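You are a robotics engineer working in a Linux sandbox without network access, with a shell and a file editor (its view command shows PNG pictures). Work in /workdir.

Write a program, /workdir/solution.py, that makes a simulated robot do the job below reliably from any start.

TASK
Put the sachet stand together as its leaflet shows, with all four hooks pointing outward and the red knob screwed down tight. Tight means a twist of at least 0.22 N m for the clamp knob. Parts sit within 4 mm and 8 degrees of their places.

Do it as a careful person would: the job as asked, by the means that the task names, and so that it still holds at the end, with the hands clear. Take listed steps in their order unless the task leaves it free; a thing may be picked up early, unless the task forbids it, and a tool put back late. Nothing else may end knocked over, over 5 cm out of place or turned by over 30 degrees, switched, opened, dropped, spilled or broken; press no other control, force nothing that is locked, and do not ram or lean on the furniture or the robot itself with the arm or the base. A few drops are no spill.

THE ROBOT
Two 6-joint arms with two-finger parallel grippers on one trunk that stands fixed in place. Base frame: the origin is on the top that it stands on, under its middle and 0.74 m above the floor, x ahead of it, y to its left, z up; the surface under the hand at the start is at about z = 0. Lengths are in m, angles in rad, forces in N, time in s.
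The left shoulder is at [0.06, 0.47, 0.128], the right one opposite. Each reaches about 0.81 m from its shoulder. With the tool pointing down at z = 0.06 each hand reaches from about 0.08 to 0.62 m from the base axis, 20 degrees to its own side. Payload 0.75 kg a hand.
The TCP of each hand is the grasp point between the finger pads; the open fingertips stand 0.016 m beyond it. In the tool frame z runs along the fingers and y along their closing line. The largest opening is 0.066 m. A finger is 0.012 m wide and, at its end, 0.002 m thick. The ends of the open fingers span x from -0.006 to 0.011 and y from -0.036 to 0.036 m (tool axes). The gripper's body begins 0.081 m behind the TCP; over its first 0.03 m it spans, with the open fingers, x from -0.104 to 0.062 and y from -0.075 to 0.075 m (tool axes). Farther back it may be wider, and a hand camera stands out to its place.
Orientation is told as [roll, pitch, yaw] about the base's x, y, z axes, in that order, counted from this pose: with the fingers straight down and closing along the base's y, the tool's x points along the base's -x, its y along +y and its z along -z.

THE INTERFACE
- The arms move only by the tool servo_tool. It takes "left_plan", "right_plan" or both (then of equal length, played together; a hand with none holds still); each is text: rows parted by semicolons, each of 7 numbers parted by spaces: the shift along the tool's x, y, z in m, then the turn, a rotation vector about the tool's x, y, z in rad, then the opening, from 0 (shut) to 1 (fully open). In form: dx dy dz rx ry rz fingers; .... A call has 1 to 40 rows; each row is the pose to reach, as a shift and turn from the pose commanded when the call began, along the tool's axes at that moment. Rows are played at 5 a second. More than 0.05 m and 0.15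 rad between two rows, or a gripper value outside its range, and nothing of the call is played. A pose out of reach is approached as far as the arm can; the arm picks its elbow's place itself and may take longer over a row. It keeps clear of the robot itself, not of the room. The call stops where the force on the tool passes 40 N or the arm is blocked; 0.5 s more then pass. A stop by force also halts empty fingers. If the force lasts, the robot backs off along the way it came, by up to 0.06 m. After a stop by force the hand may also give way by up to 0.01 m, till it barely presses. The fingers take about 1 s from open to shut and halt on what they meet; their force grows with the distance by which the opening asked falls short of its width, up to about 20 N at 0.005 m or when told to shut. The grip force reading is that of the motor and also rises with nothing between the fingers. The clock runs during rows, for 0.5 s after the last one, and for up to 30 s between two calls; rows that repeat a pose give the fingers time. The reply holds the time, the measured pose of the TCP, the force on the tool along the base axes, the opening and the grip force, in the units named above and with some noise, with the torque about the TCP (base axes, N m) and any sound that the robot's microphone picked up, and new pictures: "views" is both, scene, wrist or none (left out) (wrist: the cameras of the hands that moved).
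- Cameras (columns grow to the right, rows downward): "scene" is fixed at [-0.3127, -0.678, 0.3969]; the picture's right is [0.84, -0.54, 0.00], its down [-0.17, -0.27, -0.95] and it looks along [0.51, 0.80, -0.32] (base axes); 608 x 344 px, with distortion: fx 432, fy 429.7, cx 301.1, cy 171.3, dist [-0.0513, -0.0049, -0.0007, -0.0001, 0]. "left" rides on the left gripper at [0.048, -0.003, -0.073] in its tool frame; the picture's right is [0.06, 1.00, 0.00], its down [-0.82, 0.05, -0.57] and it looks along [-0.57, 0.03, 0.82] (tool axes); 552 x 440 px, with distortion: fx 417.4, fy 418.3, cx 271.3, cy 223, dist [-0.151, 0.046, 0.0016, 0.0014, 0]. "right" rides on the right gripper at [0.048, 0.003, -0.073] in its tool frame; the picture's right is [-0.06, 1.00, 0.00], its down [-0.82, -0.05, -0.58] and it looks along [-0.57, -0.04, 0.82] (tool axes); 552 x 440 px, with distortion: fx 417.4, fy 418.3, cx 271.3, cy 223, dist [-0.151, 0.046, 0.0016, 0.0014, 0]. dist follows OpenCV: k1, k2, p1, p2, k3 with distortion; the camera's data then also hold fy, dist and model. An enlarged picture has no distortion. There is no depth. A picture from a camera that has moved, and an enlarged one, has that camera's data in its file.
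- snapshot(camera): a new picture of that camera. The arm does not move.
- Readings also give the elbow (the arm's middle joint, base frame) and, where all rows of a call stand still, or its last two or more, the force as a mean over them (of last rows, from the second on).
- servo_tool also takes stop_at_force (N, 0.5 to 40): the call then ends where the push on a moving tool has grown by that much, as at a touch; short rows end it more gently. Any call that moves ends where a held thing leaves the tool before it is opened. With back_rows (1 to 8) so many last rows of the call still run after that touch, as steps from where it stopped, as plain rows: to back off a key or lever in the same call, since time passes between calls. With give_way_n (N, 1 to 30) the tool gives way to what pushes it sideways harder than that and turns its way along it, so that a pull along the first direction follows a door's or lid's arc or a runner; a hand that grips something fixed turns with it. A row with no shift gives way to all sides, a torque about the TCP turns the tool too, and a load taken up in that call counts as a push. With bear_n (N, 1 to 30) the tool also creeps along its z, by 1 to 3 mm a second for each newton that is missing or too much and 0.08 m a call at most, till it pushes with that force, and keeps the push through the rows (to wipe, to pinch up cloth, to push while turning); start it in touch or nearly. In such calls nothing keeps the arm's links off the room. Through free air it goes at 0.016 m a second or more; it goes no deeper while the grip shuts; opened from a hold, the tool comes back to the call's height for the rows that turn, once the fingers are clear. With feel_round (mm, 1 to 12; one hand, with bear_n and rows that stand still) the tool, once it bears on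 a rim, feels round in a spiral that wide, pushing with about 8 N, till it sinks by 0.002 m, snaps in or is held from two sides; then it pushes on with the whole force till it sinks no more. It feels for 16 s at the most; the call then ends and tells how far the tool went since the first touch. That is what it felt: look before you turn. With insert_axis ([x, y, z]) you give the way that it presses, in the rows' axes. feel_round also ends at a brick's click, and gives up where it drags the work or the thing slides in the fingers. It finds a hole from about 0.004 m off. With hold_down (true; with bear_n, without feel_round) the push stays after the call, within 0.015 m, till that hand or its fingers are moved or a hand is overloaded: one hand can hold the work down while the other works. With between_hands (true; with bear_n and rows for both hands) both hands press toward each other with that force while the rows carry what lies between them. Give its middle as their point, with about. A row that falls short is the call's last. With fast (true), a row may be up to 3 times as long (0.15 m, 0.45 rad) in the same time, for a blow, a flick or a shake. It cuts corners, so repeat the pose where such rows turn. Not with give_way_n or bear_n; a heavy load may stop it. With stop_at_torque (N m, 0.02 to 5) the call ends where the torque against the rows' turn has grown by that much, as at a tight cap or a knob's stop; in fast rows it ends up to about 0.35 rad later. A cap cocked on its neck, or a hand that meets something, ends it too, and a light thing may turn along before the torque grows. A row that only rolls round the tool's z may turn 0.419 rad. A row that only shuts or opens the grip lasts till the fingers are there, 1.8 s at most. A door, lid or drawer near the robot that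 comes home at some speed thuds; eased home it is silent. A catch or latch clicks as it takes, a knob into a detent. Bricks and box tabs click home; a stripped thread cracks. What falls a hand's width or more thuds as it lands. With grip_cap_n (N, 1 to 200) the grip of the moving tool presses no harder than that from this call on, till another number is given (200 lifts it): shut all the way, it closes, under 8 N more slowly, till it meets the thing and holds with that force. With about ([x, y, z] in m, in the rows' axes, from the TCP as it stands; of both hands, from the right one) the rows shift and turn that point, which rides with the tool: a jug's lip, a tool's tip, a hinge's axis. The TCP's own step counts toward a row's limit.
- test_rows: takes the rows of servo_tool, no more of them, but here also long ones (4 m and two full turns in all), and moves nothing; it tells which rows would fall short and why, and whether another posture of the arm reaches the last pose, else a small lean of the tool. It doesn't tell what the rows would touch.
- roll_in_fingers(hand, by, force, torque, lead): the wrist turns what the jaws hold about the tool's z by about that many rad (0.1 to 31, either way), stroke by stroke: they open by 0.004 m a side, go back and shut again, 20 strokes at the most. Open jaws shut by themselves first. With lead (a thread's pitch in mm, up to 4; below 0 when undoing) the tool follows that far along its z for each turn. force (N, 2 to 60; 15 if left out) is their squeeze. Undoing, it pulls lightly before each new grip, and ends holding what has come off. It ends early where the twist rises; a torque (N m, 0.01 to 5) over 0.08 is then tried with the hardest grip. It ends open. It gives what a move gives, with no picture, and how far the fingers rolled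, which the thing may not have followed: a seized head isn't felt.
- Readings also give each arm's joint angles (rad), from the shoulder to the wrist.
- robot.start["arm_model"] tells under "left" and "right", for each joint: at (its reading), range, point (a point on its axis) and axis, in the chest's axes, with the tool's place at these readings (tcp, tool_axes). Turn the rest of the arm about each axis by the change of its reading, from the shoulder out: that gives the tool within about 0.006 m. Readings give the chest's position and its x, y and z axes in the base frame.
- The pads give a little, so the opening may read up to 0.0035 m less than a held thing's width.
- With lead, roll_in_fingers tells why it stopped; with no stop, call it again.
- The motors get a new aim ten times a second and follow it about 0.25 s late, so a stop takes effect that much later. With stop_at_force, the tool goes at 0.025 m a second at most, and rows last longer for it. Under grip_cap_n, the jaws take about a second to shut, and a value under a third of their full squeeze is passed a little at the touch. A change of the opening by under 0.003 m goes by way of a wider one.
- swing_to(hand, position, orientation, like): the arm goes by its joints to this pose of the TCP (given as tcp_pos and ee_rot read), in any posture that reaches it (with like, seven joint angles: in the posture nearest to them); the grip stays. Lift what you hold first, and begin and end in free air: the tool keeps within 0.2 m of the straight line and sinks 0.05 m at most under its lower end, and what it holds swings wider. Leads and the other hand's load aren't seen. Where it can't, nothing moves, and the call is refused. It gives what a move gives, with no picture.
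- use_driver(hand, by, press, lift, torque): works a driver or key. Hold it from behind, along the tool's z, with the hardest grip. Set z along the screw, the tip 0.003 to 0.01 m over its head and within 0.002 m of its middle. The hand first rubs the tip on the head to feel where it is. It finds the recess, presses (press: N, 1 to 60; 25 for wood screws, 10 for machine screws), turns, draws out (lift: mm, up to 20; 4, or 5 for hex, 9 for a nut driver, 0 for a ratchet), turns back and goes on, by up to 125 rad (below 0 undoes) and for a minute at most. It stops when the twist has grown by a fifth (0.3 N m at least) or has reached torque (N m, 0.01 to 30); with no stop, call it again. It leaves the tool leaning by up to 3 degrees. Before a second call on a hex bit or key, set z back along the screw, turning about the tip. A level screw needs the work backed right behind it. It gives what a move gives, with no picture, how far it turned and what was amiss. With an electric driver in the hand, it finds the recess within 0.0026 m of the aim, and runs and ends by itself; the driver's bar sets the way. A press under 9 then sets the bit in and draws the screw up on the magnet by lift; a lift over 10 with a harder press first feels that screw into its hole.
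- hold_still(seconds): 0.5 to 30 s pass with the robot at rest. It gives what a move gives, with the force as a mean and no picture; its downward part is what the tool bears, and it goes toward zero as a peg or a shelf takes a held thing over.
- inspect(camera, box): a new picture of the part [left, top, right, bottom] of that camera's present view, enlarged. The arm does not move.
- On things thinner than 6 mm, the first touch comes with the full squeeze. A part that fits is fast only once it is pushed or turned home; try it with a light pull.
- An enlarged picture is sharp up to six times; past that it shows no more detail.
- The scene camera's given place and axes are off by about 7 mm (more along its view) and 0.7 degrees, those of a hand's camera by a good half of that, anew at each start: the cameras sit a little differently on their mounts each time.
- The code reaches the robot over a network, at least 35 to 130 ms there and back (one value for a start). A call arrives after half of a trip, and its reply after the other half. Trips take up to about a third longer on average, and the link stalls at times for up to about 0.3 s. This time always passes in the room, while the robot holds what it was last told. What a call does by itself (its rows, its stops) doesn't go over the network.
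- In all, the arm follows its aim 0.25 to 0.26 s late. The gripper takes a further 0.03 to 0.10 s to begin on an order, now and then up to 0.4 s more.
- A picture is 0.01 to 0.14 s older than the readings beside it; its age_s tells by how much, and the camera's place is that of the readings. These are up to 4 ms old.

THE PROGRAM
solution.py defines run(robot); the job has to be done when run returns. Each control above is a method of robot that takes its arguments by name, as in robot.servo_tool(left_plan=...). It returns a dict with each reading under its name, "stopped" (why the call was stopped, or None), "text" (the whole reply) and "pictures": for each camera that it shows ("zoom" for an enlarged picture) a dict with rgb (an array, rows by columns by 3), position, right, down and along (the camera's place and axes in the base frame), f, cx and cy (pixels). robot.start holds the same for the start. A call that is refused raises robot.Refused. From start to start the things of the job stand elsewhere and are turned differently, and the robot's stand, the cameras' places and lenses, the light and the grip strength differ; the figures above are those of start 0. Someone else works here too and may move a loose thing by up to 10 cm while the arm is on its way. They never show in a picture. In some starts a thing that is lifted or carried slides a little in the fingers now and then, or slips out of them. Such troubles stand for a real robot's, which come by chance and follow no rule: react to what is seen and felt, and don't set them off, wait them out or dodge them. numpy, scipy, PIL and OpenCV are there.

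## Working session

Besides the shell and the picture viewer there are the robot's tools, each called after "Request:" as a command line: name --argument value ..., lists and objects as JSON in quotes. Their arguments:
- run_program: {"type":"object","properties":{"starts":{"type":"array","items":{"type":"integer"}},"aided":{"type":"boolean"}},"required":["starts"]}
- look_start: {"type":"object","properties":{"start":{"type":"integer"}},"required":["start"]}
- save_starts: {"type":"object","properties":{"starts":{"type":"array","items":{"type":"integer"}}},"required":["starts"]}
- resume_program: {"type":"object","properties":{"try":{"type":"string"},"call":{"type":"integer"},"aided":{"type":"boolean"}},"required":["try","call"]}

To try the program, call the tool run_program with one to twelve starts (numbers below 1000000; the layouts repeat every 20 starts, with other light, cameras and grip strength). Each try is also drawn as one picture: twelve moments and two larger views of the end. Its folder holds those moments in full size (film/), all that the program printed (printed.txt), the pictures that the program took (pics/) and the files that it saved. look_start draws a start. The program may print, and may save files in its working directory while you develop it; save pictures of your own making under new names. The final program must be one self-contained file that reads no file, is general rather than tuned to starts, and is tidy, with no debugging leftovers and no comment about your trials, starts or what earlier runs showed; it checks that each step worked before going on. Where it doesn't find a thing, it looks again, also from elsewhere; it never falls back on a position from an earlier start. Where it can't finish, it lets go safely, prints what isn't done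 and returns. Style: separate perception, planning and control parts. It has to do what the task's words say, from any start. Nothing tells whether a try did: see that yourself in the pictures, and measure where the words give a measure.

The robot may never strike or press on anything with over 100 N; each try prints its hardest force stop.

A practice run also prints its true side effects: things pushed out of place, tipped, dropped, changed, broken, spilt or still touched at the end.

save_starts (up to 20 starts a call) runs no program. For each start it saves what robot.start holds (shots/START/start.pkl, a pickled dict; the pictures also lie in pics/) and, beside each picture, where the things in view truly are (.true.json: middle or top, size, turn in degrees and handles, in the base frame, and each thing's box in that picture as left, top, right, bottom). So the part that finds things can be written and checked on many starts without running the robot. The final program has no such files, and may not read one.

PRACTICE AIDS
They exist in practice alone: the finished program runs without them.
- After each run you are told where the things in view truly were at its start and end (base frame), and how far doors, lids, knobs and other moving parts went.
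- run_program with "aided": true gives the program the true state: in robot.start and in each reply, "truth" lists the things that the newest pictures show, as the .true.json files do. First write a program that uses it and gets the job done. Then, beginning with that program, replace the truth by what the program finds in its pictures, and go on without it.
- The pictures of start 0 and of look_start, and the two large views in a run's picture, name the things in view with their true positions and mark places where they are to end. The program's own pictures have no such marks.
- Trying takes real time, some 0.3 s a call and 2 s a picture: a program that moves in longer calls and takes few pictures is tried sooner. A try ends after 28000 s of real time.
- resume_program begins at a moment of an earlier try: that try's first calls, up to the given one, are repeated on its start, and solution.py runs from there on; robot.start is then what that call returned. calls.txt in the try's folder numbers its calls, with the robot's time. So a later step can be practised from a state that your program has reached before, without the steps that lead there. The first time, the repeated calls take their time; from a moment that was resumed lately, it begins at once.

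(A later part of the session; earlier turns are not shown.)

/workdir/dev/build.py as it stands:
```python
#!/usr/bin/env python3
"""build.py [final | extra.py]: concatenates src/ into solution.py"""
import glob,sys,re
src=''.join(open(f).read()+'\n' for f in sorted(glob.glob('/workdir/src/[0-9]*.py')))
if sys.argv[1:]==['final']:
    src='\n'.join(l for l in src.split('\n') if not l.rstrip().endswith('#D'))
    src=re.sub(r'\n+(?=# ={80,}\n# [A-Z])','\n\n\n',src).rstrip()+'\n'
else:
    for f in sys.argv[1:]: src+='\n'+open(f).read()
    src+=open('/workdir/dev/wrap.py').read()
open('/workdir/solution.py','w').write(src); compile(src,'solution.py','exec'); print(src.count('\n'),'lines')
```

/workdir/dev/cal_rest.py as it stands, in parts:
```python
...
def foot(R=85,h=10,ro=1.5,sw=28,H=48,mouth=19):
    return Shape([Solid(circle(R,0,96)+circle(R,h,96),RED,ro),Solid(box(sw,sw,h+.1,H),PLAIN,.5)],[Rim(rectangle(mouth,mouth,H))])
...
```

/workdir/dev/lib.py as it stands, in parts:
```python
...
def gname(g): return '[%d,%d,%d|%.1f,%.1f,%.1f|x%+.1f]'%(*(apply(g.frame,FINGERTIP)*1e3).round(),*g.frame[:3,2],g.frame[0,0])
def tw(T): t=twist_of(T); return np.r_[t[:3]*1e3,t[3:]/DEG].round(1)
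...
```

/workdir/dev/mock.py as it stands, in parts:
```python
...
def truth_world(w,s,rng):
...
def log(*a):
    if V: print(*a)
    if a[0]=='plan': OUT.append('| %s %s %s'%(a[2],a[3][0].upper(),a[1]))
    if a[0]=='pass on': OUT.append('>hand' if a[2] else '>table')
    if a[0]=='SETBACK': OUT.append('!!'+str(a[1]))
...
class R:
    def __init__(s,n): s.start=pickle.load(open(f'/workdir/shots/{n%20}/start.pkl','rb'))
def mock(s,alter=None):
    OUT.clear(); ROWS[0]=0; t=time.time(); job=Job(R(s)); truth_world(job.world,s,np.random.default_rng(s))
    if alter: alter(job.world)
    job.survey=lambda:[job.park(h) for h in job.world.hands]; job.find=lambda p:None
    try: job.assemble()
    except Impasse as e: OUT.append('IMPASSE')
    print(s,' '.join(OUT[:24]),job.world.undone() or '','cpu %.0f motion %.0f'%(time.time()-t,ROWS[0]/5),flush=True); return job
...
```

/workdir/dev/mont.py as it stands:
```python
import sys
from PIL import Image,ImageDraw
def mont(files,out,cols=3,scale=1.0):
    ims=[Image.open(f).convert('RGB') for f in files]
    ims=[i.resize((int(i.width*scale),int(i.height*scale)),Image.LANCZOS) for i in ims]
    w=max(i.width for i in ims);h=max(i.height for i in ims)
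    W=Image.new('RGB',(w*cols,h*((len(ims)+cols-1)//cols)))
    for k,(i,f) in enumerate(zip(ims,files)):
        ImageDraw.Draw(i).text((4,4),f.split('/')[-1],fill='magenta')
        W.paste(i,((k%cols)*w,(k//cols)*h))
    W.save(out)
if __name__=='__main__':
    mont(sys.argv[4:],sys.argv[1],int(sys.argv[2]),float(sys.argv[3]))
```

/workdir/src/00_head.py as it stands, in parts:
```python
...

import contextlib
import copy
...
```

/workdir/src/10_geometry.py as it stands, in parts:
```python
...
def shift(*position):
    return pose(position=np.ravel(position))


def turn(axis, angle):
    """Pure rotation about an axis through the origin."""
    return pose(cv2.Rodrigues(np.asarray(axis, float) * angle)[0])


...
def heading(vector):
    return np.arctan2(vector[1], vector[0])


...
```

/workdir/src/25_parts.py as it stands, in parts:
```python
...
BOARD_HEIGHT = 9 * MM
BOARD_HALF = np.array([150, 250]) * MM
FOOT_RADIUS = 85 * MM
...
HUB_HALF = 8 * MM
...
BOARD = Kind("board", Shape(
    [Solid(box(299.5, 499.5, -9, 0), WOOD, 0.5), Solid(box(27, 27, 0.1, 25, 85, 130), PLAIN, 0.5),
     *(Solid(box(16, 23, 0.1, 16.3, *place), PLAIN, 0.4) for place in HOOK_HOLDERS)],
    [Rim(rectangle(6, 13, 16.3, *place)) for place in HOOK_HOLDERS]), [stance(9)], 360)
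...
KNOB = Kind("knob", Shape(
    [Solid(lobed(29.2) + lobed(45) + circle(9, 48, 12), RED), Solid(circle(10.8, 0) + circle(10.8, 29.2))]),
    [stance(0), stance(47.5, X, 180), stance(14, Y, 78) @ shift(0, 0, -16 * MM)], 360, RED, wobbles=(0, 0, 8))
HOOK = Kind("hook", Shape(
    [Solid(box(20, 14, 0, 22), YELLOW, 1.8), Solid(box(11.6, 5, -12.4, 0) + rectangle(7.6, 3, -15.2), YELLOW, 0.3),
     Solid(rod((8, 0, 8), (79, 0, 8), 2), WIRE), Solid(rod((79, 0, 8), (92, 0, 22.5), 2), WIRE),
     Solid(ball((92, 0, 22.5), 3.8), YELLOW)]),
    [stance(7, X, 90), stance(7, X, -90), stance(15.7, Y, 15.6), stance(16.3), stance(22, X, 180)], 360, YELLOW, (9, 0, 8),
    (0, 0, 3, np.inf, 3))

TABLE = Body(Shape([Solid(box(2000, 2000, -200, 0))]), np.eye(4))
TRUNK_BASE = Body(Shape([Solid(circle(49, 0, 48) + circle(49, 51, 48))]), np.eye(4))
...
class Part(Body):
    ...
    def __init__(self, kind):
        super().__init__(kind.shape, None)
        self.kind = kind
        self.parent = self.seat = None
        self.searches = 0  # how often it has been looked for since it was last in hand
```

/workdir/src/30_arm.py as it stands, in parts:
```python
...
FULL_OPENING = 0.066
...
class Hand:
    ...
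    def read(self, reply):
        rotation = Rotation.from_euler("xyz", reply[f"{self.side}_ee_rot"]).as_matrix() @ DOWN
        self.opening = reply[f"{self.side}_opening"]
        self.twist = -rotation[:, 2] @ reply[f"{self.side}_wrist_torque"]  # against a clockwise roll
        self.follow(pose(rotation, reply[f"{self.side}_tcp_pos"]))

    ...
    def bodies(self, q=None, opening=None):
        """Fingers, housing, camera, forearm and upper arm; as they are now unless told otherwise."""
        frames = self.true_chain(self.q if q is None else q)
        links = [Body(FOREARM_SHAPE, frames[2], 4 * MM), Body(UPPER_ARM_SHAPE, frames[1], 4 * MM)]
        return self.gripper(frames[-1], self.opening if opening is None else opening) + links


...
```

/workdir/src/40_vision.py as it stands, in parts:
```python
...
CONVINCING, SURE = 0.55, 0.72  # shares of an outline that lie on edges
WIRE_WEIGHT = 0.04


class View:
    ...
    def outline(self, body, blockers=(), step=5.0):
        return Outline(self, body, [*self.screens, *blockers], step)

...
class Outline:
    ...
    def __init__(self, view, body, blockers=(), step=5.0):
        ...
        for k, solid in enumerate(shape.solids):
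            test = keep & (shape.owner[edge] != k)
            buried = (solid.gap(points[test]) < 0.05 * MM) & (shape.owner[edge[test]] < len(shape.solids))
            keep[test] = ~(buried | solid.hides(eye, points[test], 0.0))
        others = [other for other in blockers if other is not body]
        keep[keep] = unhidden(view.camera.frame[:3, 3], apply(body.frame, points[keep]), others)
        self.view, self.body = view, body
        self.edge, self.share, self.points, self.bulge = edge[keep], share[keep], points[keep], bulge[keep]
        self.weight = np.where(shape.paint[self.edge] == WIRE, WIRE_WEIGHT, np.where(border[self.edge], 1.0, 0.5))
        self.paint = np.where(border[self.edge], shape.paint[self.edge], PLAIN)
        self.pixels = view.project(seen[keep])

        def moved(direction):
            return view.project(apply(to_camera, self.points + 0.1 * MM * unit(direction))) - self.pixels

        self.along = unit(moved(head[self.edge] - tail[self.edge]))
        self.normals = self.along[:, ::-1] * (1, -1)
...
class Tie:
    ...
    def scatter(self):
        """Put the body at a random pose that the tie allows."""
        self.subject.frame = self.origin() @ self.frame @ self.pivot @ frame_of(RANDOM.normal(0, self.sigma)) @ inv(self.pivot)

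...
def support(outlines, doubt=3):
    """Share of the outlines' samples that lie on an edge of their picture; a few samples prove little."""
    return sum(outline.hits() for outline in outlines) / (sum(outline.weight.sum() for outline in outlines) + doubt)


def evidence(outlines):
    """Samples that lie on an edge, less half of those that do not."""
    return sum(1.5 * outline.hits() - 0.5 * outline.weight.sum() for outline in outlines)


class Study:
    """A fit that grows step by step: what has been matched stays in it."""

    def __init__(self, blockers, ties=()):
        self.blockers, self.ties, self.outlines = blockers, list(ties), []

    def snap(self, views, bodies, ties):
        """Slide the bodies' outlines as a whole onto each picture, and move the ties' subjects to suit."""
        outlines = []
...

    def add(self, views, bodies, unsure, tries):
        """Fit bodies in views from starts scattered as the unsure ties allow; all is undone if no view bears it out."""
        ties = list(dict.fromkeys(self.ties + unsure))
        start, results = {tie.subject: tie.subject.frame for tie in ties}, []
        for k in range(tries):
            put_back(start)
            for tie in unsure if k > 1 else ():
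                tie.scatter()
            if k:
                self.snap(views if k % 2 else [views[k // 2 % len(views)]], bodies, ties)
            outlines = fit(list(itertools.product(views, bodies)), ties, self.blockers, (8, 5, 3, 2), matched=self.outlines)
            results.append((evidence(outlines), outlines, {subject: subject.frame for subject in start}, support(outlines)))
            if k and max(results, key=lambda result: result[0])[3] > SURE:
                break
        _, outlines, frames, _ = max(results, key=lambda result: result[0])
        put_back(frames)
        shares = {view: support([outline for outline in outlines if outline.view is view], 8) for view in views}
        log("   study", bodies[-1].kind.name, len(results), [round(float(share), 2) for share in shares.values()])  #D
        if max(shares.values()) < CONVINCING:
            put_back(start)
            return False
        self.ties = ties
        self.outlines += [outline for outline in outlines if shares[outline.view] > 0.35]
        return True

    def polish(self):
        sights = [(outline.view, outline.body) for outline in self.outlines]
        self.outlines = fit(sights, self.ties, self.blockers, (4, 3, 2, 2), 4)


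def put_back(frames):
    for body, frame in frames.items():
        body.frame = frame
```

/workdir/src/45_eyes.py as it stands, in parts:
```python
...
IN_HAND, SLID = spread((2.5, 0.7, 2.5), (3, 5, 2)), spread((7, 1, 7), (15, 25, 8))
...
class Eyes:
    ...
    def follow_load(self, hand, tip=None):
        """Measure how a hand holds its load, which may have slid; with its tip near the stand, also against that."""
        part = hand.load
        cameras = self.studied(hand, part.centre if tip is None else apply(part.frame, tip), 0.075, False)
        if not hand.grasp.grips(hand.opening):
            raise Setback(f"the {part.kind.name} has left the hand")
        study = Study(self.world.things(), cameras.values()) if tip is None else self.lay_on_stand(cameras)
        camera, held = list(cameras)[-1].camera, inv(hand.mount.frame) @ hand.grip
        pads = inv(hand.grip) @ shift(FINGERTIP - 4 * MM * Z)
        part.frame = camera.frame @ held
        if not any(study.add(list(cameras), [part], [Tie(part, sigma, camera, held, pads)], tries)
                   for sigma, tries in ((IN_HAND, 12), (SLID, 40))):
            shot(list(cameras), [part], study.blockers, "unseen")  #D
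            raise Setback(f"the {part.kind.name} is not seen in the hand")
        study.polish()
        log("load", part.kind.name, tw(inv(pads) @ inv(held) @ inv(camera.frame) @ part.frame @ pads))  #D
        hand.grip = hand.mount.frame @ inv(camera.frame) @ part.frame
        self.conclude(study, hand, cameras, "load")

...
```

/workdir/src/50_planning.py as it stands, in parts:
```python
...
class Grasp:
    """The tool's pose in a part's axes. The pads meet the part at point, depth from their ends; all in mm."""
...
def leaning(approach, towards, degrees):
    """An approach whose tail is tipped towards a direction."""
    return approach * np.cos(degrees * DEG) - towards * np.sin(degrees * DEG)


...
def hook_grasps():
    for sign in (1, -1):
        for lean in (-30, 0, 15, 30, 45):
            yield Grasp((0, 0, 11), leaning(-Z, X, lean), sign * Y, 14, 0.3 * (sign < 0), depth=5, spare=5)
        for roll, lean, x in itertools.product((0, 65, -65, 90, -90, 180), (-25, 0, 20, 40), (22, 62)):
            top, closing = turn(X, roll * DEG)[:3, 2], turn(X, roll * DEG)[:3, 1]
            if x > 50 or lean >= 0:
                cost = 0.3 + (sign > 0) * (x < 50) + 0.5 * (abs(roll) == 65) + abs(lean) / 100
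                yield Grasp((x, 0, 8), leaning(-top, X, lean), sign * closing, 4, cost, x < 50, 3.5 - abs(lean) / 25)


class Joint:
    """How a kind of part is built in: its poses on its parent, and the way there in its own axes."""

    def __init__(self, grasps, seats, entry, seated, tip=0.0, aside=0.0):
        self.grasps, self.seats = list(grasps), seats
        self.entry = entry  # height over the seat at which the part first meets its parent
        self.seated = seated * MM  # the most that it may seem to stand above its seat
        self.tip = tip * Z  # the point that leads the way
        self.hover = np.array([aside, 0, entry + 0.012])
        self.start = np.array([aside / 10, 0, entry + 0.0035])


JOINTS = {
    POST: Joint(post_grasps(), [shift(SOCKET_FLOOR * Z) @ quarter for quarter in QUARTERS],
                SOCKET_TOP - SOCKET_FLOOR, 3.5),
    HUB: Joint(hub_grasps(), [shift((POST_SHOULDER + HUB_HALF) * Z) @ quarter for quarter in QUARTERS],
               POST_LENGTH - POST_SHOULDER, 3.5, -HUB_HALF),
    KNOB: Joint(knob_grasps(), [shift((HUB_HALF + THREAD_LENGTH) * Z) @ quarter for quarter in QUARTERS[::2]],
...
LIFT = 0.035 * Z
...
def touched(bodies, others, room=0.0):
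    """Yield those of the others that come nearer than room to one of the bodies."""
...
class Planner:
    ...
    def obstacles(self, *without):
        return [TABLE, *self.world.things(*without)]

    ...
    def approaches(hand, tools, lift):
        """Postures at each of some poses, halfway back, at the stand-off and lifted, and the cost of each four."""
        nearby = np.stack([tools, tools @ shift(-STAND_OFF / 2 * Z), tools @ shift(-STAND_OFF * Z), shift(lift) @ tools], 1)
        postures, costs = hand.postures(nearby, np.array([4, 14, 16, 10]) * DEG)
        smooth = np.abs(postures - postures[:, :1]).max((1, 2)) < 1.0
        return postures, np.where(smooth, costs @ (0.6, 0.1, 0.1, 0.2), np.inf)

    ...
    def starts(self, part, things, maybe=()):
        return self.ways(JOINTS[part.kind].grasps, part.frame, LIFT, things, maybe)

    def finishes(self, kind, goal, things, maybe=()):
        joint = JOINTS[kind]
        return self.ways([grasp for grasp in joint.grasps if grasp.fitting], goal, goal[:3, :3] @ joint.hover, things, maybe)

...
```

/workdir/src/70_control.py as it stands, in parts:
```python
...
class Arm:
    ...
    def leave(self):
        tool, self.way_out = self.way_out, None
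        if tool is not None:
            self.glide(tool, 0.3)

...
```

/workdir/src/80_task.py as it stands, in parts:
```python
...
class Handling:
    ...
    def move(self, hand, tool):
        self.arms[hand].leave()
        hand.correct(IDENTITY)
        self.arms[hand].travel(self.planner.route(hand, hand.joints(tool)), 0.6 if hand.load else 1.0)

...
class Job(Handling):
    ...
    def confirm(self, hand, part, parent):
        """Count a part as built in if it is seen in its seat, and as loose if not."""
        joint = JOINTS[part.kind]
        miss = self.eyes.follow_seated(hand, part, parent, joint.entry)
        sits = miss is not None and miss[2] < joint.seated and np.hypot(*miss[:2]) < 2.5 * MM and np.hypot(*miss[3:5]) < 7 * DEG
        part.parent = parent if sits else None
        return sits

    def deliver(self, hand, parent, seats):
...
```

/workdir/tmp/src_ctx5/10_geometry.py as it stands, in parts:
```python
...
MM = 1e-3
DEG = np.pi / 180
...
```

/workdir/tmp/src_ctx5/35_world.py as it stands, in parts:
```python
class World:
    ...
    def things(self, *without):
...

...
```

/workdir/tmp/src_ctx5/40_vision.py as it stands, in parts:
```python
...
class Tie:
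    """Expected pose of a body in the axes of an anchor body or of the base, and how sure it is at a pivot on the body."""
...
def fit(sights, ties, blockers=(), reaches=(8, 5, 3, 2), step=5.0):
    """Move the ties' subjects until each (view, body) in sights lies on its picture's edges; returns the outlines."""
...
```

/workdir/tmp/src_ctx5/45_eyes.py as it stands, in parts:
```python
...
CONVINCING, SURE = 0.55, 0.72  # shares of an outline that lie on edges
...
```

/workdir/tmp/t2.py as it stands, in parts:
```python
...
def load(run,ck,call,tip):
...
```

View /workdir/tmp/a.png

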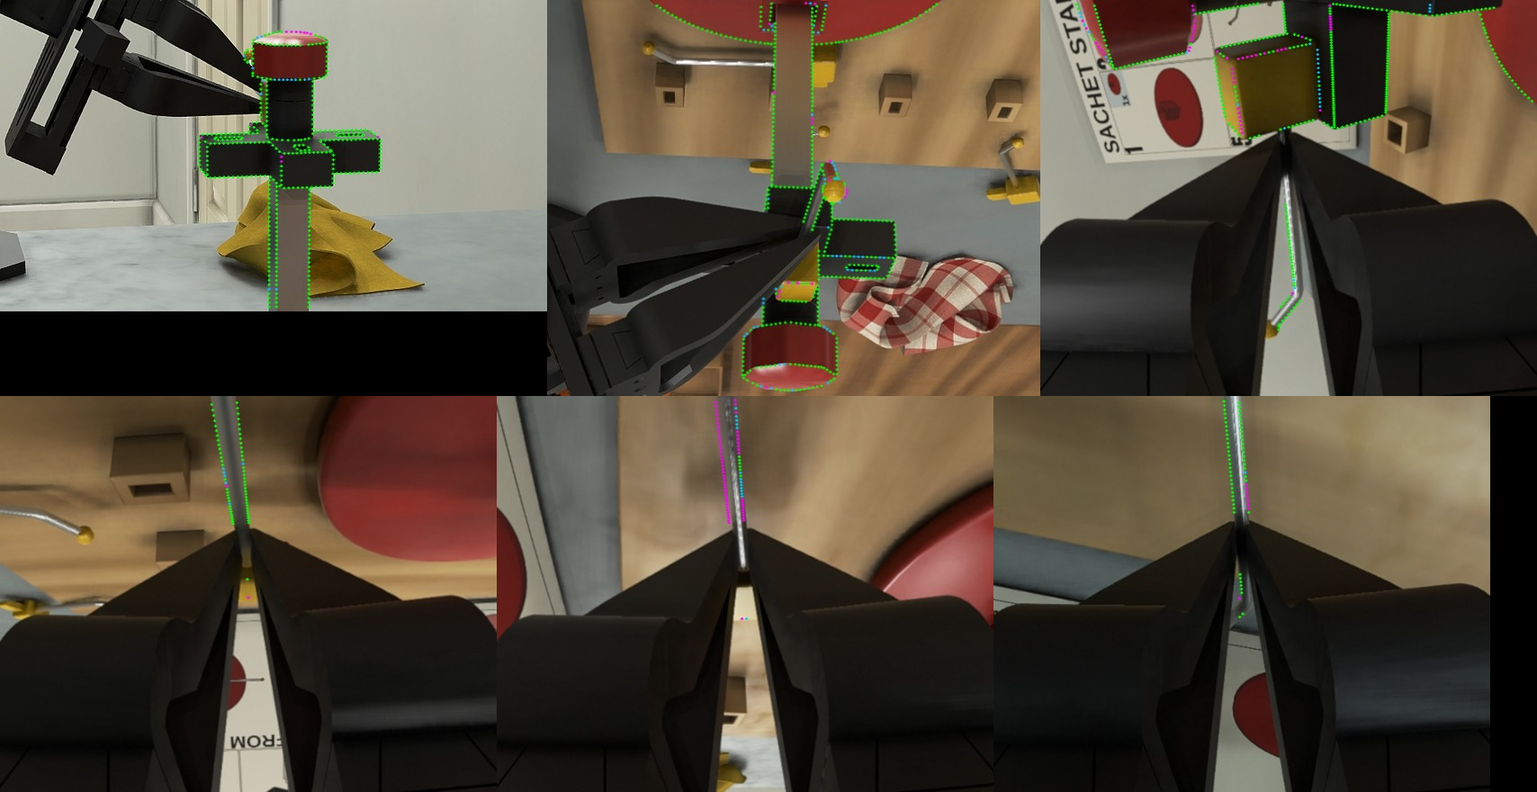

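```bash
cd /workdir && cat > dev/ed.py <<'E'
def sub(f,a,b,n=1):
    f='/workdir/'+(f if '/' in f else __import__('glob').glob('src/'+f+'*',root_dir='/workdir')[0])
    s=open(f).read(); assert s.count(a)>=1,(f,a); open(f,'w').write(s.replace(a,b) if n==0 else s.replace(a,b,n))
def cut(f,a,b,new):
    f='/workdir/'+(f if '/' in f else __import__('glob').glob('src/'+f+'*',root_dir='/workdir')[0])
    s=open(f).read(); i=s.index(a); j=s.index(b,i) if b else len(s); open(f,'w').write(s[:i]+new+s[j:])
E
python3 - <<'E'
exec(open('dev/ed.py').read())
sub('40','WIRE_WEIGHT = 0.04\n','')
sub('40','WIRE, WIRE_WEIGHT,','WIRE, 0.2,')
cut('40','    def add(self, views','    def polish','''    def attempt(self, views, bodies, unsure, number):
        """One fit: the first from where things are, later ones from starts scattered as the unsure ties allow."""
        ties = list(dict.fromkeys(self.ties + unsure))
        for tie in unsure if number > 1 else ():
            tie.scatter()
        if number:
            self.snap(views if number % 2 else [views[number // 2 % len(views)]], bodies, ties)
        outlines = fit(list(itertools.product(views, bodies)), ties, self.blockers, (8, 5, 3, 2), matched=self.outlines)
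        return Attempt(evidence(outlines), support(outlines), outlines, ties, frames_of(ties))

    def add(self, views, bodies, unsure, tries, wider=None):
        """Fit bodies in views, if need be with wider ties; all is undone if no view bears the best attempt out."""
        start, attempts = frames_of(self.ties + unsure), []
        for number in range(tries * (4 if wider else 1)):
            put_back(start)
            attempts.append(self.attempt(views, bodies, unsure if number < tries else wider, number))
            best = max(attempts, key=lambda attempt: attempt.evidence - 4 * (attempt.ties != attempts[0].ties))
            if number and best.support > (SURE if number < tries - 1 else CONVINCING):
                break
        put_back(best.frames)
        shares = {view: support([outline for outline in best.outlines if outline.view is view], 8) for view in views}
        log("   study", bodies[-1].kind.name, len(attempts), [round(float(share), 2) for share in shares.values()])  #D
        if max(shares.values()) < CONVINCING - 0.05:
            put_back(start)
            return False
        self.ties = best.ties
        self.outlines += [outline for outline in best.outlines if shares[outline.view] > 0.3]
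        return True

''')
sub('40','class Study:','''Attempt = collections.namedtuple("Attempt", "evidence support outlines ties frames")


class Study:''')
sub('40','def put_back','''def frames_of(ties):
    return {tie.subject: tie.subject.frame for tie in ties}


def put_back''')
sub('00','import contextlib','import collections\nimport contextlib')
sub('45','''        if not any(study.add(list(cameras), [part], [Tie(part, sigma, camera, held, pads)], tries)
                   for sigma, tries in ((IN_HAND, 12), (SLID, 40))):
''','''        firm, slid = ([Tie(part, sigma, camera, held, pads)] for sigma in (IN_HAND, SLID))
        if not study.add(list(cameras), [part], firm, 10, slid):
''')
E
(timeout 560 python3 dev/mock.py 0 1 2 3 4 5 6 7 8 9 > tmp/m1.txt 2>&1 & timeout 560 python3 dev/mock.py 10 11 12 13 14 15 16 17 18 19 > tmp/m2.txt 2>&1; wait); cat tmp/m1.txt tmp/m2.txt | cut -c1-330
```

```text
0 | post L 0.3 | hub L 0.3 | knob R 0.5 | hook R 8.7 | hook R 7.9 | hook L 7.3 | hook R 5.5 >hand  cpu 36 motion 271
1 | post L 0.6 | hub L 0.4 | knob R 0.6 | hook R 111.3 | hook R 108.9 >hand | hook R 101.9 !!no hand can take the hook to its place | hook R 7.8 >table | hook R 2.1  cpu 44 motion 299
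2 | post L 0.5 | hub L 0.3 | knob L 0.8 | hook R 10.3 >hand | hook R 4.9 | hook R 2.9 | hook R 2.5  cpu 41 motion 276
3 | post L 0.7 | hub L 0.5 | knob R 1.4 | hook R 11.5 >hand | hook R 3.9 | hook R 2.3 | hook R 0.2  cpu 46 motion 289
4 | post L 0.7 | hub L 0.6 | knob R 0.4 | hook R 12.3 >hand | hook R 6.1 | hook R 3.1 | hook R 1.1  cpu 40 motion 286
5 | post L 0.8 | hub R 0.3 | knob L 4.5 >hand | hook R 14.8 | hook L 11.8 | hook R 9.4 >table | hook L 4.2 | hook R 2.3  cpu 94 motion 320
6 | post L 0.6 | hub L 0.3 | knob L 1.4 | hook R 17.6 >hand | hook L 10.8 >table | hook R 6.0 | hook L 3.6 | hook R 1.3  cpu 60 motion 299
7 | post L 0.5 | hub L 0.2 | knob L 4.7 >hand | hook R 115.0 >hand | hook R 108.8 | hook R 107.0 >table | hook L 102.2 !!no hand can take the hook to its place | hook R 7.8 >table | hook R 6.9 >table | hook R 6.9 >table | hook R 6.9 >table ['hook not in place'] cpu 122 motion 349
8 | post L 0.5 | hub L 0.6 | knob L 1.5 | hook R 110.2 >hand | hook R 102.9 | hook R 101.0 !!no hand can take the hook to its place !!no hand can take the hook to its place !!no hand can take the hook to its place !!no hand can take the hook to its place !!no hand can take the hook to its place !!no hand can take the hook to its
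10 | post L 0.7 | hub L 0.7 | knob L 6.5 >table | knob R 0.6 | hook R 7.2 | hook R 5.8 | hook R 5.1 | hook R 1.9  cpu 32 motion 273
11 | post L 0.7 | hub L 0.7 | knob R 0.6 | hook L 7.8 | hook R 5.8 | hook R 4.3 | hook R 2.5  cpu 68 motion 260
12 | post L 0.7 | hub L 0.5 | knob L 6.7 >table | knob R 0.4 | hook L 6.6 | hook R 4.2 | hook R 4.0 | hook R 2.3  cpu 67 motion 276
13 | post L 0.6 | hub L 0.3 | knob L 1.9 | hook R 11.4 | hook R 8.7 >table | hook L 3.7 | hook L 1.6 | hook R 0.4  cpu 40 motion 280
14 | post L 0.4 | hub L 0.3 | knob L 0.4 | hook R 18.1 | hook R 11.1 >table | hook L 6.3 | hook R 4.1 | hook R 2.2  cpu 53 motion 272
15 | post L 0.3 | hub L 0.6 | knob L 5.0 >hand | hook R 12.2 >table | hook L 7.2 | hook R 5.1 | hook R 4.1 | hook R 2.0  cpu 68 motion 290
16 | post L 0.5 | hub L 0.3 | knob L 0.7 | hook R 9.2 >hand | hook R 3.8 | hook R 2.2 | hook R 0.4  cpu 30 motion 249
17 | post L 0.5 | hub L 0.5 | knob R 0.4 | hook R 13.0 >table | hook L 8.0 | hook R 6.1 | hook R 5.0 | hook R 2.8  cpu 50 motion 286
18 | post L 0.4 | hub L 0.3 | knob L 0.3 | hook R 6.6 | hook L 6.2 | hook R 4.3 | hook R 3.0  cpu 40 motion 236
19 | post L 0.6 | hub L 0.3 | knob L 2.4 | hook R 12.5 | hook L 11.3 | hook R 8.2 >table | hook L 2.9 | hook R 0.5  cpu 46 motion 274
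```

```bash
cd /workdir && cat > tmp/t3.py <<'E'
exec(open('/workdir/dev/mock.py').read().split("if __name__")[0])
def built(s):
    job=Job(R(s)); w=job.world; truth_world(w,s,np.random.default_rng(s))
    for p,par in((w.post,w.foot),(w.hub,w.post),(w.knob,w.hub)):
        p.parent,p.seat=par,JOINTS[p.kind].seats[0] if p.kind is not KNOB else shift(HUB_HALF*Z); p.frame=par.frame@p.seat
    return job
if __name__=='__main__':
  for s in map(int,sys.argv[1:]):
    job=built(s); w=job.world; P=job.planner; th=P.obstacles(*w.hooks)
    print('layout',s,'foot',tw(w.foot.frame))
    for h in w.hooks:
        W=P.starts(h,th); print('  hook',tw(h.frame),len(W),[(k[0].side[0],gname(k[1]),round(v[0],1)) for k,v in sorted(W.items(),key=lambda i:i[1][0])[:1]])
    for seat in JOINTS[HOOK].seats:
        g=w.hub.frame@seat; W=P.finishes(HOOK,g,th); print('  seat',round(heading(g[:,0])/DEG),len(W),[(k[0].side[0],gname(k[1]),round(v[0],1)) for k,v in sorted(W.items(),key=lambda i:i[1][0])[:3]])
E
python3 tmp/t3.py 1 7 8 2>&1 | sed "s/np.float64//g;s/'//g" | cut -c1-220
```

```text
layout 1 foot [257. -13.   9.   0.   0.   0.]
  hook [ 266.6 -276.6    7.8  -67.9  -68.5   63. ] 0 []
  hook [ 430.  -303.5    7.8   61.    84.4   89.1] 5 [(r, [22,-3,8|0.0,-1.0,-0.0|x+1.0], (0.4))]
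  hook [ 277.6 -132.    16.     2.2 -126.3 -126.3] 4 [(r, [21,-1,8|-0.6,-0.8,-0.0|x+0.8], (1.0))]
  hook [ 213.  -294.8    7.9   77.8   57.5   64.1] 14 [(r, [62,-3,8|0.0,-1.0,-0.0|x-1.0], (0.5))]
  seat 0 22 [(l, [21,-3,8|-0.3,-0.9,-0.0|x+0.9], (0.9)), (r, [21,3,8|-0.3,0.9,-0.0|x+0.9], (0.9)), (r, [22,0,5|0.0,0.0,-1.0|x+1.0], (0.9))]
  seat 90 34 [(l, [-3,0,7|-0.5,0.0,-0.9|x-0.9], (0.2)), (l, [-4,0,7|-0.7,0.0,-0.7|x-0.7], (0.2)), (l, [-1,0,6|-0.3,0.0,-1.0|x-1.0], (0.3))]
  seat 180 32 [(r, [-3,0,7|-0.5,0.0,-0.9|x-0.9], (0.2)), (r, [-4,0,7|-0.7,0.0,-0.7|x-0.7], (0.2)), (r, [-1,0,6|-0.3,0.0,-1.0|x-1.0], (0.2))]
  seat -90 29 [(r, [-3,0,7|-0.5,0.0,-0.9|x-0.9], (0.2)), (r, [-1,0,6|-0.3,0.0,-1.0|x-1.0], (0.2)), (r, [-4,0,7|-0.7,0.0,-0.7|x-0.7], (0.2))]
layout 7 foot [215.  -3.   9.   0.   0.  36.]
  hook [ 204.1 -305.4    8.1   77.9   58.8   67.7] 8 [(r, [62,-3,8|0.0,-1.0,-0.0|x-1.0], (0.5))]
  hook [ 425.8 -199.6   16.    72.9   63.4   63.4] 10 [(r, [62,-3,8|0.0,-1.0,-0.0|x-1.0], (0.4))]
  hook [ 352.4 -204.6   16.    62.1  -79.5  -79.5] 14 [(r, [22,-3,8|0.0,-1.0,-0.0|x+1.0], (0.4))]
  hook [ 155.5 -220.5   11.1   82.2  -69.1  -60.3] 0 []
  seat 36 26 [(l, [-4,0,7|-0.7,0.0,-0.7|x-0.7], (0.2)), (l, [-3,0,7|-0.5,0.0,-0.9|x-0.9], (0.2)), (l, [-1,0,6|-0.3,0.0,-1.0|x-1.0], (0.2))]
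  seat 126 26 [(l, [-3,0,7|-0.5,0.0,-0.9|x-0.9], (0.2)), (l, [-4,0,7|-0.7,0.0,-0.7|x-0.7], (0.3)), (l, [-1,0,6|-0.3,0.0,-1.0|x-1.0], (0.3))]
  seat -144 31 [(r, [-3,0,7|-0.5,0.0,-0.9|x-0.9], (0.2)), (r, [-1,0,6|-0.3,0.0,-1.0|x-1.0], (0.2)), (r, [-4,0,7|-0.7,0.0,-0.7|x-0.7], (0.2))]
  seat -54 23 [(r, [-3,0,7|-0.5,0.0,-0.9|x-0.9], (0.2)), (r, [-1,0,6|-0.3,0.0,-1.0|x-1.0], (0.2)), (r, [-4,0,7|-0.7,0.0,-0.7|x-0.7], (0.2))]
layout 8 foot [ 204.  -33.    9.   -0.   -0. -161.]
  hook [ 139.  -308.5    8.1   62.9   83.7   90.6] 8 [(r, [62,-3,8|0.0,-1.0,-0.0|x-1.0], (0.6))]
  hook [ 198.2 -253.5   16.   -89.   -15.7   15.7] 12 [(r, [62,3,8|0.0,1.0,-0.0|x-1.0], (0.4))]
  hook [  30.2 -139.9   15.7   10.8   13.2  -78.5] 8 [(l, [2,0,7|0.5,0.0,-0.9|x-0.9], (0.3))]
  hook [358.5 -70.4  15.8 -78.9  80.3 -62.7] 0 []
  seat -161 35 [(r, [-1,0,6|-0.3,0.0,-1.0|x-1.0], (0.2)), (r, [-3,0,7|-0.5,0.0,-0.9|x-0.9], (0.2)), (r, [-4,0,7|-0.7,0.0,-0.7|x-0.7], (0.2))]
  seat -71 23 [(r, [-1,0,6|-0.3,0.0,-1.0|x-1.0], (0.2)), (r, [-3,0,7|-0.5,0.0,-0.9|x-0.9], (0.2)), (r, [-4,0,7|-0.7,0.0,-0.7|x-0.7], (0.2))]
  seat 19 27 [(r, [22,0,5|0.0,0.0,-1.0|x+1.0], (0.6)), (l, [-4,0,7|-0.7,0.0,-0.7|x-0.7], (0.6)), (l, [-3,0,7|-0.5,0.0,-0.9|x-0.9], (0.7))]
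  seat 109 21 [(l, [-2,0,7|-0.5,0.0,-0.9|x+0.9], (0.3)), (l, [-1,0,6|-0.3,0.0,-1.0|x+1.0], (0.3)), (l, [22,0,5|0.0,0.0,-1.0|x+1.0], (0.4))]
```

```bash
cd /workdir && cat > tmp/t4.py <<'E'
exec(open('/workdir/tmp/t3.py').read().split("if __name__=='__main__':\n  for")[0])
import collections
for s,k in ((1,0),(7,3),(8,3)):
    job=built(s); w=job.world; P=job.planner; th=P.obstacles(*w.hooks); h=w.hooks[k]
    print('layout',s,h.frame[:3,3].round(3),'x',h.frame[:3,0].round(2),'y',h.frame[:3,1].round(2),'leaf',w.leaflet.frame[:2,3].round(3),'board',tw(w.board.frame)[[0,1,5]])
    hand=w.hands[1]; G=JOINTS[HOOK].grasps
    for g,post,c in zip(G,*P.approaches(hand,h.frame@np.array([g.frame for g in G]),LIFT)):
        if (h.frame@g.frame)[2,2]>-.75: continue
        why=set()
        if c<np.inf:
            for i,q in enumerate(post):
                B=hand.bodies(q,FULL_OPENING if i==2 else g.opening)
                for n,grp,room in (('f',B[:2],-1.5*MM),('b',B[2:],0)):
                    why|={n+str(i)+(t.kind.name if hasattr(t,'kind') else 'table' if t is TABLE else 'trunk') for t in touched(grp,th,room)}
            print('  ',gname(g),round(c,1),why)
E
python3 tmp/t4.py 2>&1 | cut -c1-150 | awk '/^layout/{n=0} n++<9'
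```

```text
layout 1 [ 0.267 -0.277  0.008] x [0.07 0.99 0.08] y [ 0.01  0.08 -1.  ] leaf [ 0.579 -0.035] board [302. -14.   0.]
   [22,3,7|0.0,0.9,-0.4|x-1.0] 0.3 {'f0board'}
   [62,3,7|0.0,0.9,-0.4|x-1.0] 0.2 {'f0board'}
   [21,2,7|-0.3,0.9,-0.4|x-0.9] 0.2 {'f0board'}
   [61,2,7|-0.3,0.9,-0.4|x-0.9] 0.1 {'b2hub', 'f0board', 'b3hub', 'b1hub'}
   [63,2,8|0.4,0.9,-0.0|x-0.9] 0.4 {'f0board'}
   [22,3,8|0.0,1.0,-0.0|x-1.0] 0.2 {'f0board'}
   [62,3,8|0.0,1.0,-0.0|x-1.0] 0.1 {'f0board'}
   [21,3,8|-0.3,0.9,-0.0|x-0.9] 0.1 {'f0board'}
layout 7 [ 0.156 -0.22   0.011] x [ 0.14 -0.99 -0.04] y [-0.17 -0.06  0.98] leaf [ 0.579 -0.035] board [309. -35.   0.]
   [63,-2,7|0.4,-0.8,-0.4|x-0.9] 0.5 {'f0table'}
   [22,-3,7|0.0,-0.9,-0.4|x-1.0] 0.6 {'f0table'}
   [62,-3,7|0.0,-0.9,-0.4|x-1.0] 0.8 {'f0table'}
   [21,-2,7|-0.3,-0.9,-0.4|x-0.9] 1.2 {'f0table'}
   [22,-3,8|0.0,-1.0,-0.0|x-1.0] 1.0 {'f0board'}
   [62,-3,8|0.0,-1.0,-0.0|x-1.0] 0.8 {'f0board'}
   [21,-3,8|-0.3,-0.9,-0.0|x-0.9] 1.2 {'f0board'}
   [61,-3,8|-0.3,-0.9,-0.0|x-0.9] 1.2 {'f0board'}
layout 8 [ 0.358 -0.07   0.016] x [-0.02 -1.    0.  ] y [-0.24  0.   -0.97] leaf [ 0.479 -0.035] board [209. -35.   0.]
   [22,3,7|0.0,0.9,-0.4|x-1.0] 0.9 {'b3leaflet', 'f1leaflet', 'f3leaflet', 'f2leaflet', 'f0leaflet', 'b0leaflet', 'b2leaflet', 'b1leaflet'}
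   [62,3,7|0.0,0.9,-0.4|x-1.0] 0.4 {'b3leaflet', 'f1leaflet', 'f3leaflet', 'f2leaflet', 'f0leaflet', 'b0leaflet', 'b2leaflet', 'b1leaflet'}
   [63,2,8|0.4,0.9,-0.0|x-0.9] 0.4 {'b3leaflet', 'b1leaflet', 'f2leaflet', 'b0leaflet', 'b2leaflet'}
   [22,3,8|0.0,1.0,-0.0|x-1.0] 0.2 {'b3leaflet', 'b1leaflet', 'f2leaflet', 'b0leaflet', 'b2leaflet'}
   [62,3,8|0.0,1.0,-0.0|x-1.0] 0.2 {'b3leaflet', 'b1leaflet', 'f2leaflet', 'b0leaflet', 'b2leaflet'}
   [21,3,8|-0.3,0.9,-0.0|x-0.9] 0.2 {'b3leaflet', 'b1leaflet', 'f2leaflet', 'b0leaflet', 'b2leaflet'}
   [61,3,8|-0.3,0.9,-0.0|x-0.9] 0.2 {'b3leaflet', 'b1leaflet', 'f2leaflet', 'b0leaflet', 'b2leaflet'}
   [22,3,7|0.0,0.9,-0.4|x+1.0] 0.9 {'b3leaflet', 'f1leaflet', 'f3leaflet', 'f2leaflet', 'f0leaflet', 'b0leaflet', 'b2leaflet', 'b1leaflet'}
```

```bash
cd /workdir && grep -h "leaflet\|board" runs/016_start1/log.txt | head -3; python3 - <<'E' 2>&1 | cut -c1-200
exec(open('/workdir/tmp/t3.py').read().split("if __name__=='__main__':\n  for")[0])
print(tw(built(1).world.leaflet.frame), tw(built(8).world.leaflet.frame))
st=pickle.load(open('/workdir/runs/016_start1/ck041.pkl','rb'))[0]; print(tw(st[3]['frame']))
E
python3 dev/mont.py tmp/a.png 2 1 shots/8/pics/000_scene.png shots/8/pics/000_right.png
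```

```text
[  5   8.1] board 0.87 [311.3 -16.2   9.    0.    0.   -1. ]
[  5   8.1] leaflet 0.82 [591.7 -33.7   0.    0.    0.   -0.3]
[579. -35.   0.   0.   0.   0.] [479. -35.   0.   0.   0.   0.]
[572.9 -38.2   0.9  -0.1   0.2  -0.5]
```

View /workdir/tmp/a.png

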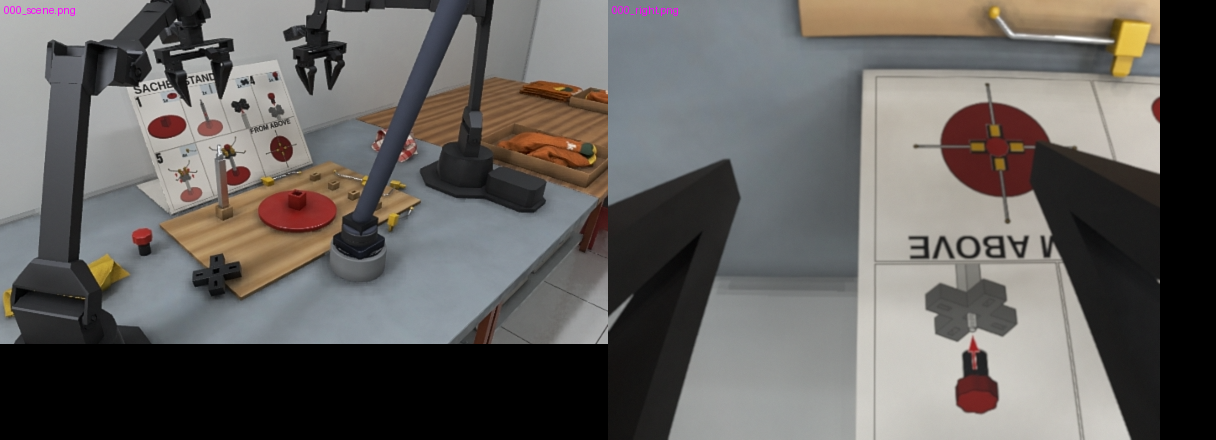

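```bash
cd /workdir && python3 - <<'E'
exec(open('dev/ed.py').read())
cut('50','        for roll, lean, x in itertools','\n\nclass Joint','''        for roll, lean, x in itertools.product((0, 65, -65, 90, -90, 115, -115, 180), (-25, 0, 20, 40), (22, 62)):
            top, closing = turn(X, roll * DEG)[:3, 2], turn(X, roll * DEG)[:3, 1]
            if x > 50 or lean >= 0:
                slanted = roll % 90 != 0
                cost = 0.3 + (sign > 0) * (x < 50) + 0.5 * slanted + abs(lean) / 100
                yield Grasp((x, 0, 8), leaning(-top, X, lean), sign * closing, 4, cost, x < 50, 3 - abs(lean) / 22, 7 - 2 * slanted)
''')
sub('50','''        return [TABLE, *self.world.things(*without)]''','''        return [TABLE, *self.world.things(*without)]''')
sub('25','''-200, 0))]), np.eye(4))''','''-200, 0))]), np.eye(4), FLOOR_MARGIN)''')
sub('25','''BOARD_HALF =''','''FLOOR_MARGIN = -1.3 * MM  # fingertips may come down on the table and on the board
BOARD_HALF =''')
sub('25','super().__init__(kind.shape, None)','super().__init__(kind.shape, None, FLOOR_MARGIN if kind is BOARD else 0.0)')
sub('80','''        self.arms[hand].leave()
        self.eyes.follow_load(hand)
''','''        self.arms[hand].leave()
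        self.eyes.follow_load(hand)
''')
sub('80','''        part.parent = parent if sits else None
''','''        part.parent = parent if sits else None
        self.planner.daring *= not sits
''')
E
(timeout 560 python3 dev/mock.py 1 8 9 > tmp/m1.txt 2>&1 & V=1 timeout 560 python3 dev/mock.py 7 > tmp/m2.txt 2>&1; wait); cat tmp/m1.txt | cut -c1-330; grep "plan\|pass on\|SETB" tmp/m2.txt | cut -c1-100 | head -20
```

```text
1 | post L 0.6 | hub L 0.4 | knob R 0.6 | hook R 16.2 | hook R 12.0 | hook R 9.6 >hand | hook R 1.9  cpu 91 motion 263
8 | post L 0.5 | hub L 0.6 | knob L 1.5 | hook R 13.8 >table | hook R 9.1 | hook R 6.8 | hook R 4.2 | hook R 2.9  cpu 159 motion 281
9 | post L 0.7 | hub L 0.7 | knob L 6.7 >table | knob R 0.2 | hook L 10.7 | hook R 9.1 | hook R 4.2 | hook R 2.5  cpu 83 motion 295
plan 0.5 post left [0,0,108|0.0,0.0,-1.0|x+0.0] goal 0
plan 0.2 hub left [0,30,-4|0.0,0.0,-1.0|x+0.0] goal 0
plan 4.7 knob left [0,0,18|0.0,0.0,1.0|x-0.4] goal 0
pass on 16 [3,1,30|0.0,0.0,-1.0|x+0.9]
plan 20.3 hook right [21,-2,8|-0.3,-0.9,-0.0|x+0.9] goal 2
plan 18.5 hook right [62,-3,8|0.0,-1.0,-0.0|x-1.0] goal 2
pass on 22 None
plan 15.8 hook right [21,-2,9|-0.3,-0.9,0.4|x+0.9] goal 1
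pass on 30 [-1,0,6|-0.3,0.0,-1.0|x-1.0]
plan 9.7 hook left [22,-3,7|0.0,-0.9,-0.4|x-1.0] goal 1
plan 5.4 hook right [62,-3,9|0.0,-0.9,0.4|x+1.0] goal 0
pass on 26 [-4,0,7|-0.7,0.0,-0.7|x-0.7]
```

```bash
cd /workdir && python3 dev/build.py && python3 -m pyflakes solution.py 2>/dev/null | head
```

```text
2244 lines
```

Request:
run_program --starts '[1,2,5,8]' --aided true

```text
start 1: the program ran to its end; ended at 988 s after 539 calls; force stops 0; side effects: none; picture: runs/017_start1/film.png
truly, at the start (base frame, m): stand foot middle [0.257, -0.013, 0.033], turned -90.0 degrees; square post middle [0.388, 0.116, 0.092], turned -90.0 degrees; cross hub middle [0.273, 0.246, 0.015], turned 66.0 degrees; display hook middle [0.266, -0.235, 0.016], turned 86.0 degrees; display hook middle [0.417, -0.264, 0.011], turned 113.0 degrees; display hook middle [0.236, -0.13, 0.016], turned -178.0 degrees; display hook middle [0.225, -0.255, 0.012], turned 78.0 degrees; clamp knob middle [0.412, -0.087, 0.033], turned 61.0 degrees; stand kit board middle [0.302, -0.014, 0.017], turned -90.0 degrees; stand leaflet middle [0.579, -0.035, 0.133], turned -90.0 degrees; red dishcloth middle [0.398, -0.514, 0.019]; yellow duster middle [0.365, 0.435, 0.014]
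truly, at the end (base frame, m): stand foot middle [0.257, -0.013, 0.033], turned -90.0 degrees; square post middle [0.257, -0.013, 0.108], turned -90.0 degrees; cross hub middle [0.257, -0.013, 0.168], turned -2.0 degrees; display hook middle [0.255, -0.084, 0.18], turned -91.0 degrees; display hook middle [0.185, -0.011, 0.18], turned 179.0 degrees; display hook middle [0.329, -0.015, 0.18], turned -1.0 degrees; display hook middle [0.259, 0.058, 0.18], turned 88.0 degrees; clamp knob middle [0.257, -0.013, 0.199], turned -176.0 degrees; yellow duster middle [0.365, 0.435, 0.014]; red dishcloth middle [0.398, -0.514, 0.019]; stand kit board middle [0.302, -0.014, 0.017], turned -90.0 degrees

start 2: the program ran to its end; ended at 962 s after 522 calls; force stops 0; side effects: none; picture: runs/017_start2/film.png
truly, at the start (base frame, m): stand foot middle [0.201, -0.018, 0.033], turned -45.0 degrees; square post middle [0.389, 0.099, 0.092], turned -89.0 degrees; cross hub middle [0.22, 0.173, 0.017], turned -51.0 degrees; display hook middle [0.179, -0.241, 0.012], turned 11.0 degrees; display hook middle [0.173, -0.197, 0.016], turned 158.0 degrees; display hook middle [0.337, -0.259, 0.016], turned 174.0 degrees; display hook middle [0.377, -0.215, 0.016], turned -7.0 degrees; clamp knob middle [0.383, 0.217, 0.033], turned -25.0 degrees; stand kit board middle [0.307, -0.033, 0.017], turned -89.0 degrees; stand leaflet middle [0.577, -0.009, 0.133], turned -90.0 degrees; red dishcloth middle [0.398, -0.514, 0.019]; yellow duster middle [0.365, 0.435, 0.014]
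truly, at the end (base frame, m): stand foot middle [0.202, -0.018, 0.033], turned -45.0 degrees; square post middle [0.202, -0.018, 0.108], turned -47.0 degrees; cross hub middle [0.202, -0.018, 0.168], turned -48.0 degrees; display hook middle [0.25, -0.071, 0.18], turned -48.0 degrees; display hook middle [0.149, -0.065, 0.18], turned -138.0 degrees; display hook middle [0.154, 0.035, 0.18], turned 133.0 degrees; display hook middle [0.255, 0.03, 0.18], turned 42.0 degrees; clamp knob middle [0.202, -0.018, 0.199], turned 84.0 degrees; yellow duster middle [0.365, 0.435, 0.014]; red dishcloth middle [0.398, -0.514, 0.019]; stand kit board middle [0.307, -0.033, 0.017], turned -89.0 degrees

start 5: the program ran to its end; ended at 1080 s after 526 calls; force stops 0; side effects: none; picture: runs/017_start5/film.png
truly, at the start (base frame, m): stand foot middle [0.212, -0.058, 0.033], turned -90.0 degrees; square post middle [0.343, 0.071, 0.092], turned -90.0 degrees; cross hub middle [0.197, 0.099, 0.017], turned 110.0 degrees; display hook middle [0.251, -0.284, 0.016], turned -168.0 degrees; display hook middle [0.371, 0.004, 0.016], turned -114.0 degrees; display hook middle [0.183, -0.193, 0.016], turned 107.0 degrees; display hook middle [0.105, -0.267, 0.016], turned 117.0 degrees; clamp knob middle [0.024, 0.146, 0.024], turned -151.0 degrees; stand kit board middle [0.257, -0.059, 0.017], turned -90.0 degrees; stand leaflet middle [0.526, -0.023, 0.133], turned -90.0 degrees; red dishcloth middle [0.348, -0.514, 0.019]
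truly, at the end (base frame, m): stand foot middle [0.212, -0.058, 0.033], turned -90.0 degrees; square post middle [0.212, -0.058, 0.108], turned 180.0 degrees; cross hub middle [0.212, -0.058, 0.168], turned 88.0 degrees; display hook middle [0.141, -0.057, 0.18], turned 179.0 degrees; display hook middle [0.284, -0.058, 0.18], turned 0.0 degrees; display hook middle [0.214, 0.013, 0.18], turned 88.0 degrees; display hook middle [0.21, -0.129, 0.18], turned -92.0 degrees; clamp knob middle [0.212, -0.058, 0.199], turned 4.0 degrees; yellow duster middle [0.315, 0.435, 0.014]; red dishcloth middle [0.348, -0.514, 0.019]; stand kit board middle [0.257, -0.058, 0.017], turned -90.0 degrees

start 8: the program ran to its end; ended at 1213 s after 631 calls; force stops 0; side effects: none; picture: runs/017_start8/film.png
truly, at the start (base frame, m): stand foot middle [0.204, -0.033, 0.033], turned 109.0 degrees; square post middle [0.294, 0.095, 0.092], turned -90.0 degrees; cross hub middle [0.126, 0.217, 0.017], turned -124.0 degrees; display hook middle [0.126, -0.269, 0.014], turned 113.0 degrees; display hook middle [0.236, -0.236, 0.016], turned 20.0 degrees; display hook middle [0.038, -0.18, 0.007], turned -79.0 degrees; display hook middle [0.361, -0.112, 0.016], turned -91.0 degrees; clamp knob middle [0.29, 0.276, 0.024], turned -54.0 degrees; stand leaflet middle [0.479, -0.035, 0.133], turned -90.0 degrees; stand kit board middle [0.209, -0.035, 0.017], turned -90.0 degrees; red dishcloth middle [0.298, -0.514, 0.019]; yellow duster middle [0.265, 0.435, 0.014]
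truly, at the end (base frame, m): stand foot middle [0.204, -0.033, 0.033], turned 109.0 degrees; square post middle [0.204, -0.032, 0.108], turned -71.0 degrees; cross hub middle [0.204, -0.033, 0.168], turned 107.0 degrees; display hook middle [0.225, -0.101, 0.18], turned -72.0 degrees; display hook middle [0.184, 0.036, 0.18], turned 106.0 degrees; display hook middle [0.272, -0.01, 0.18], turned 19.0 degrees; display hook middle [0.136, -0.054, 0.18], turned -162.0 degrees; clamp knob middle [0.204, -0.032, 0.199], turned 90.0 degrees; yellow duster middle [0.265, 0.435, 0.014]; red dishcloth middle [0.298, -0.514, 0.019]; stand kit board middle [0.209, -0.035, 0.017], turned -90.0 degrees; stand leaflet middle [0.479, -0.035, 0.133], turned -90.0 degrees
```

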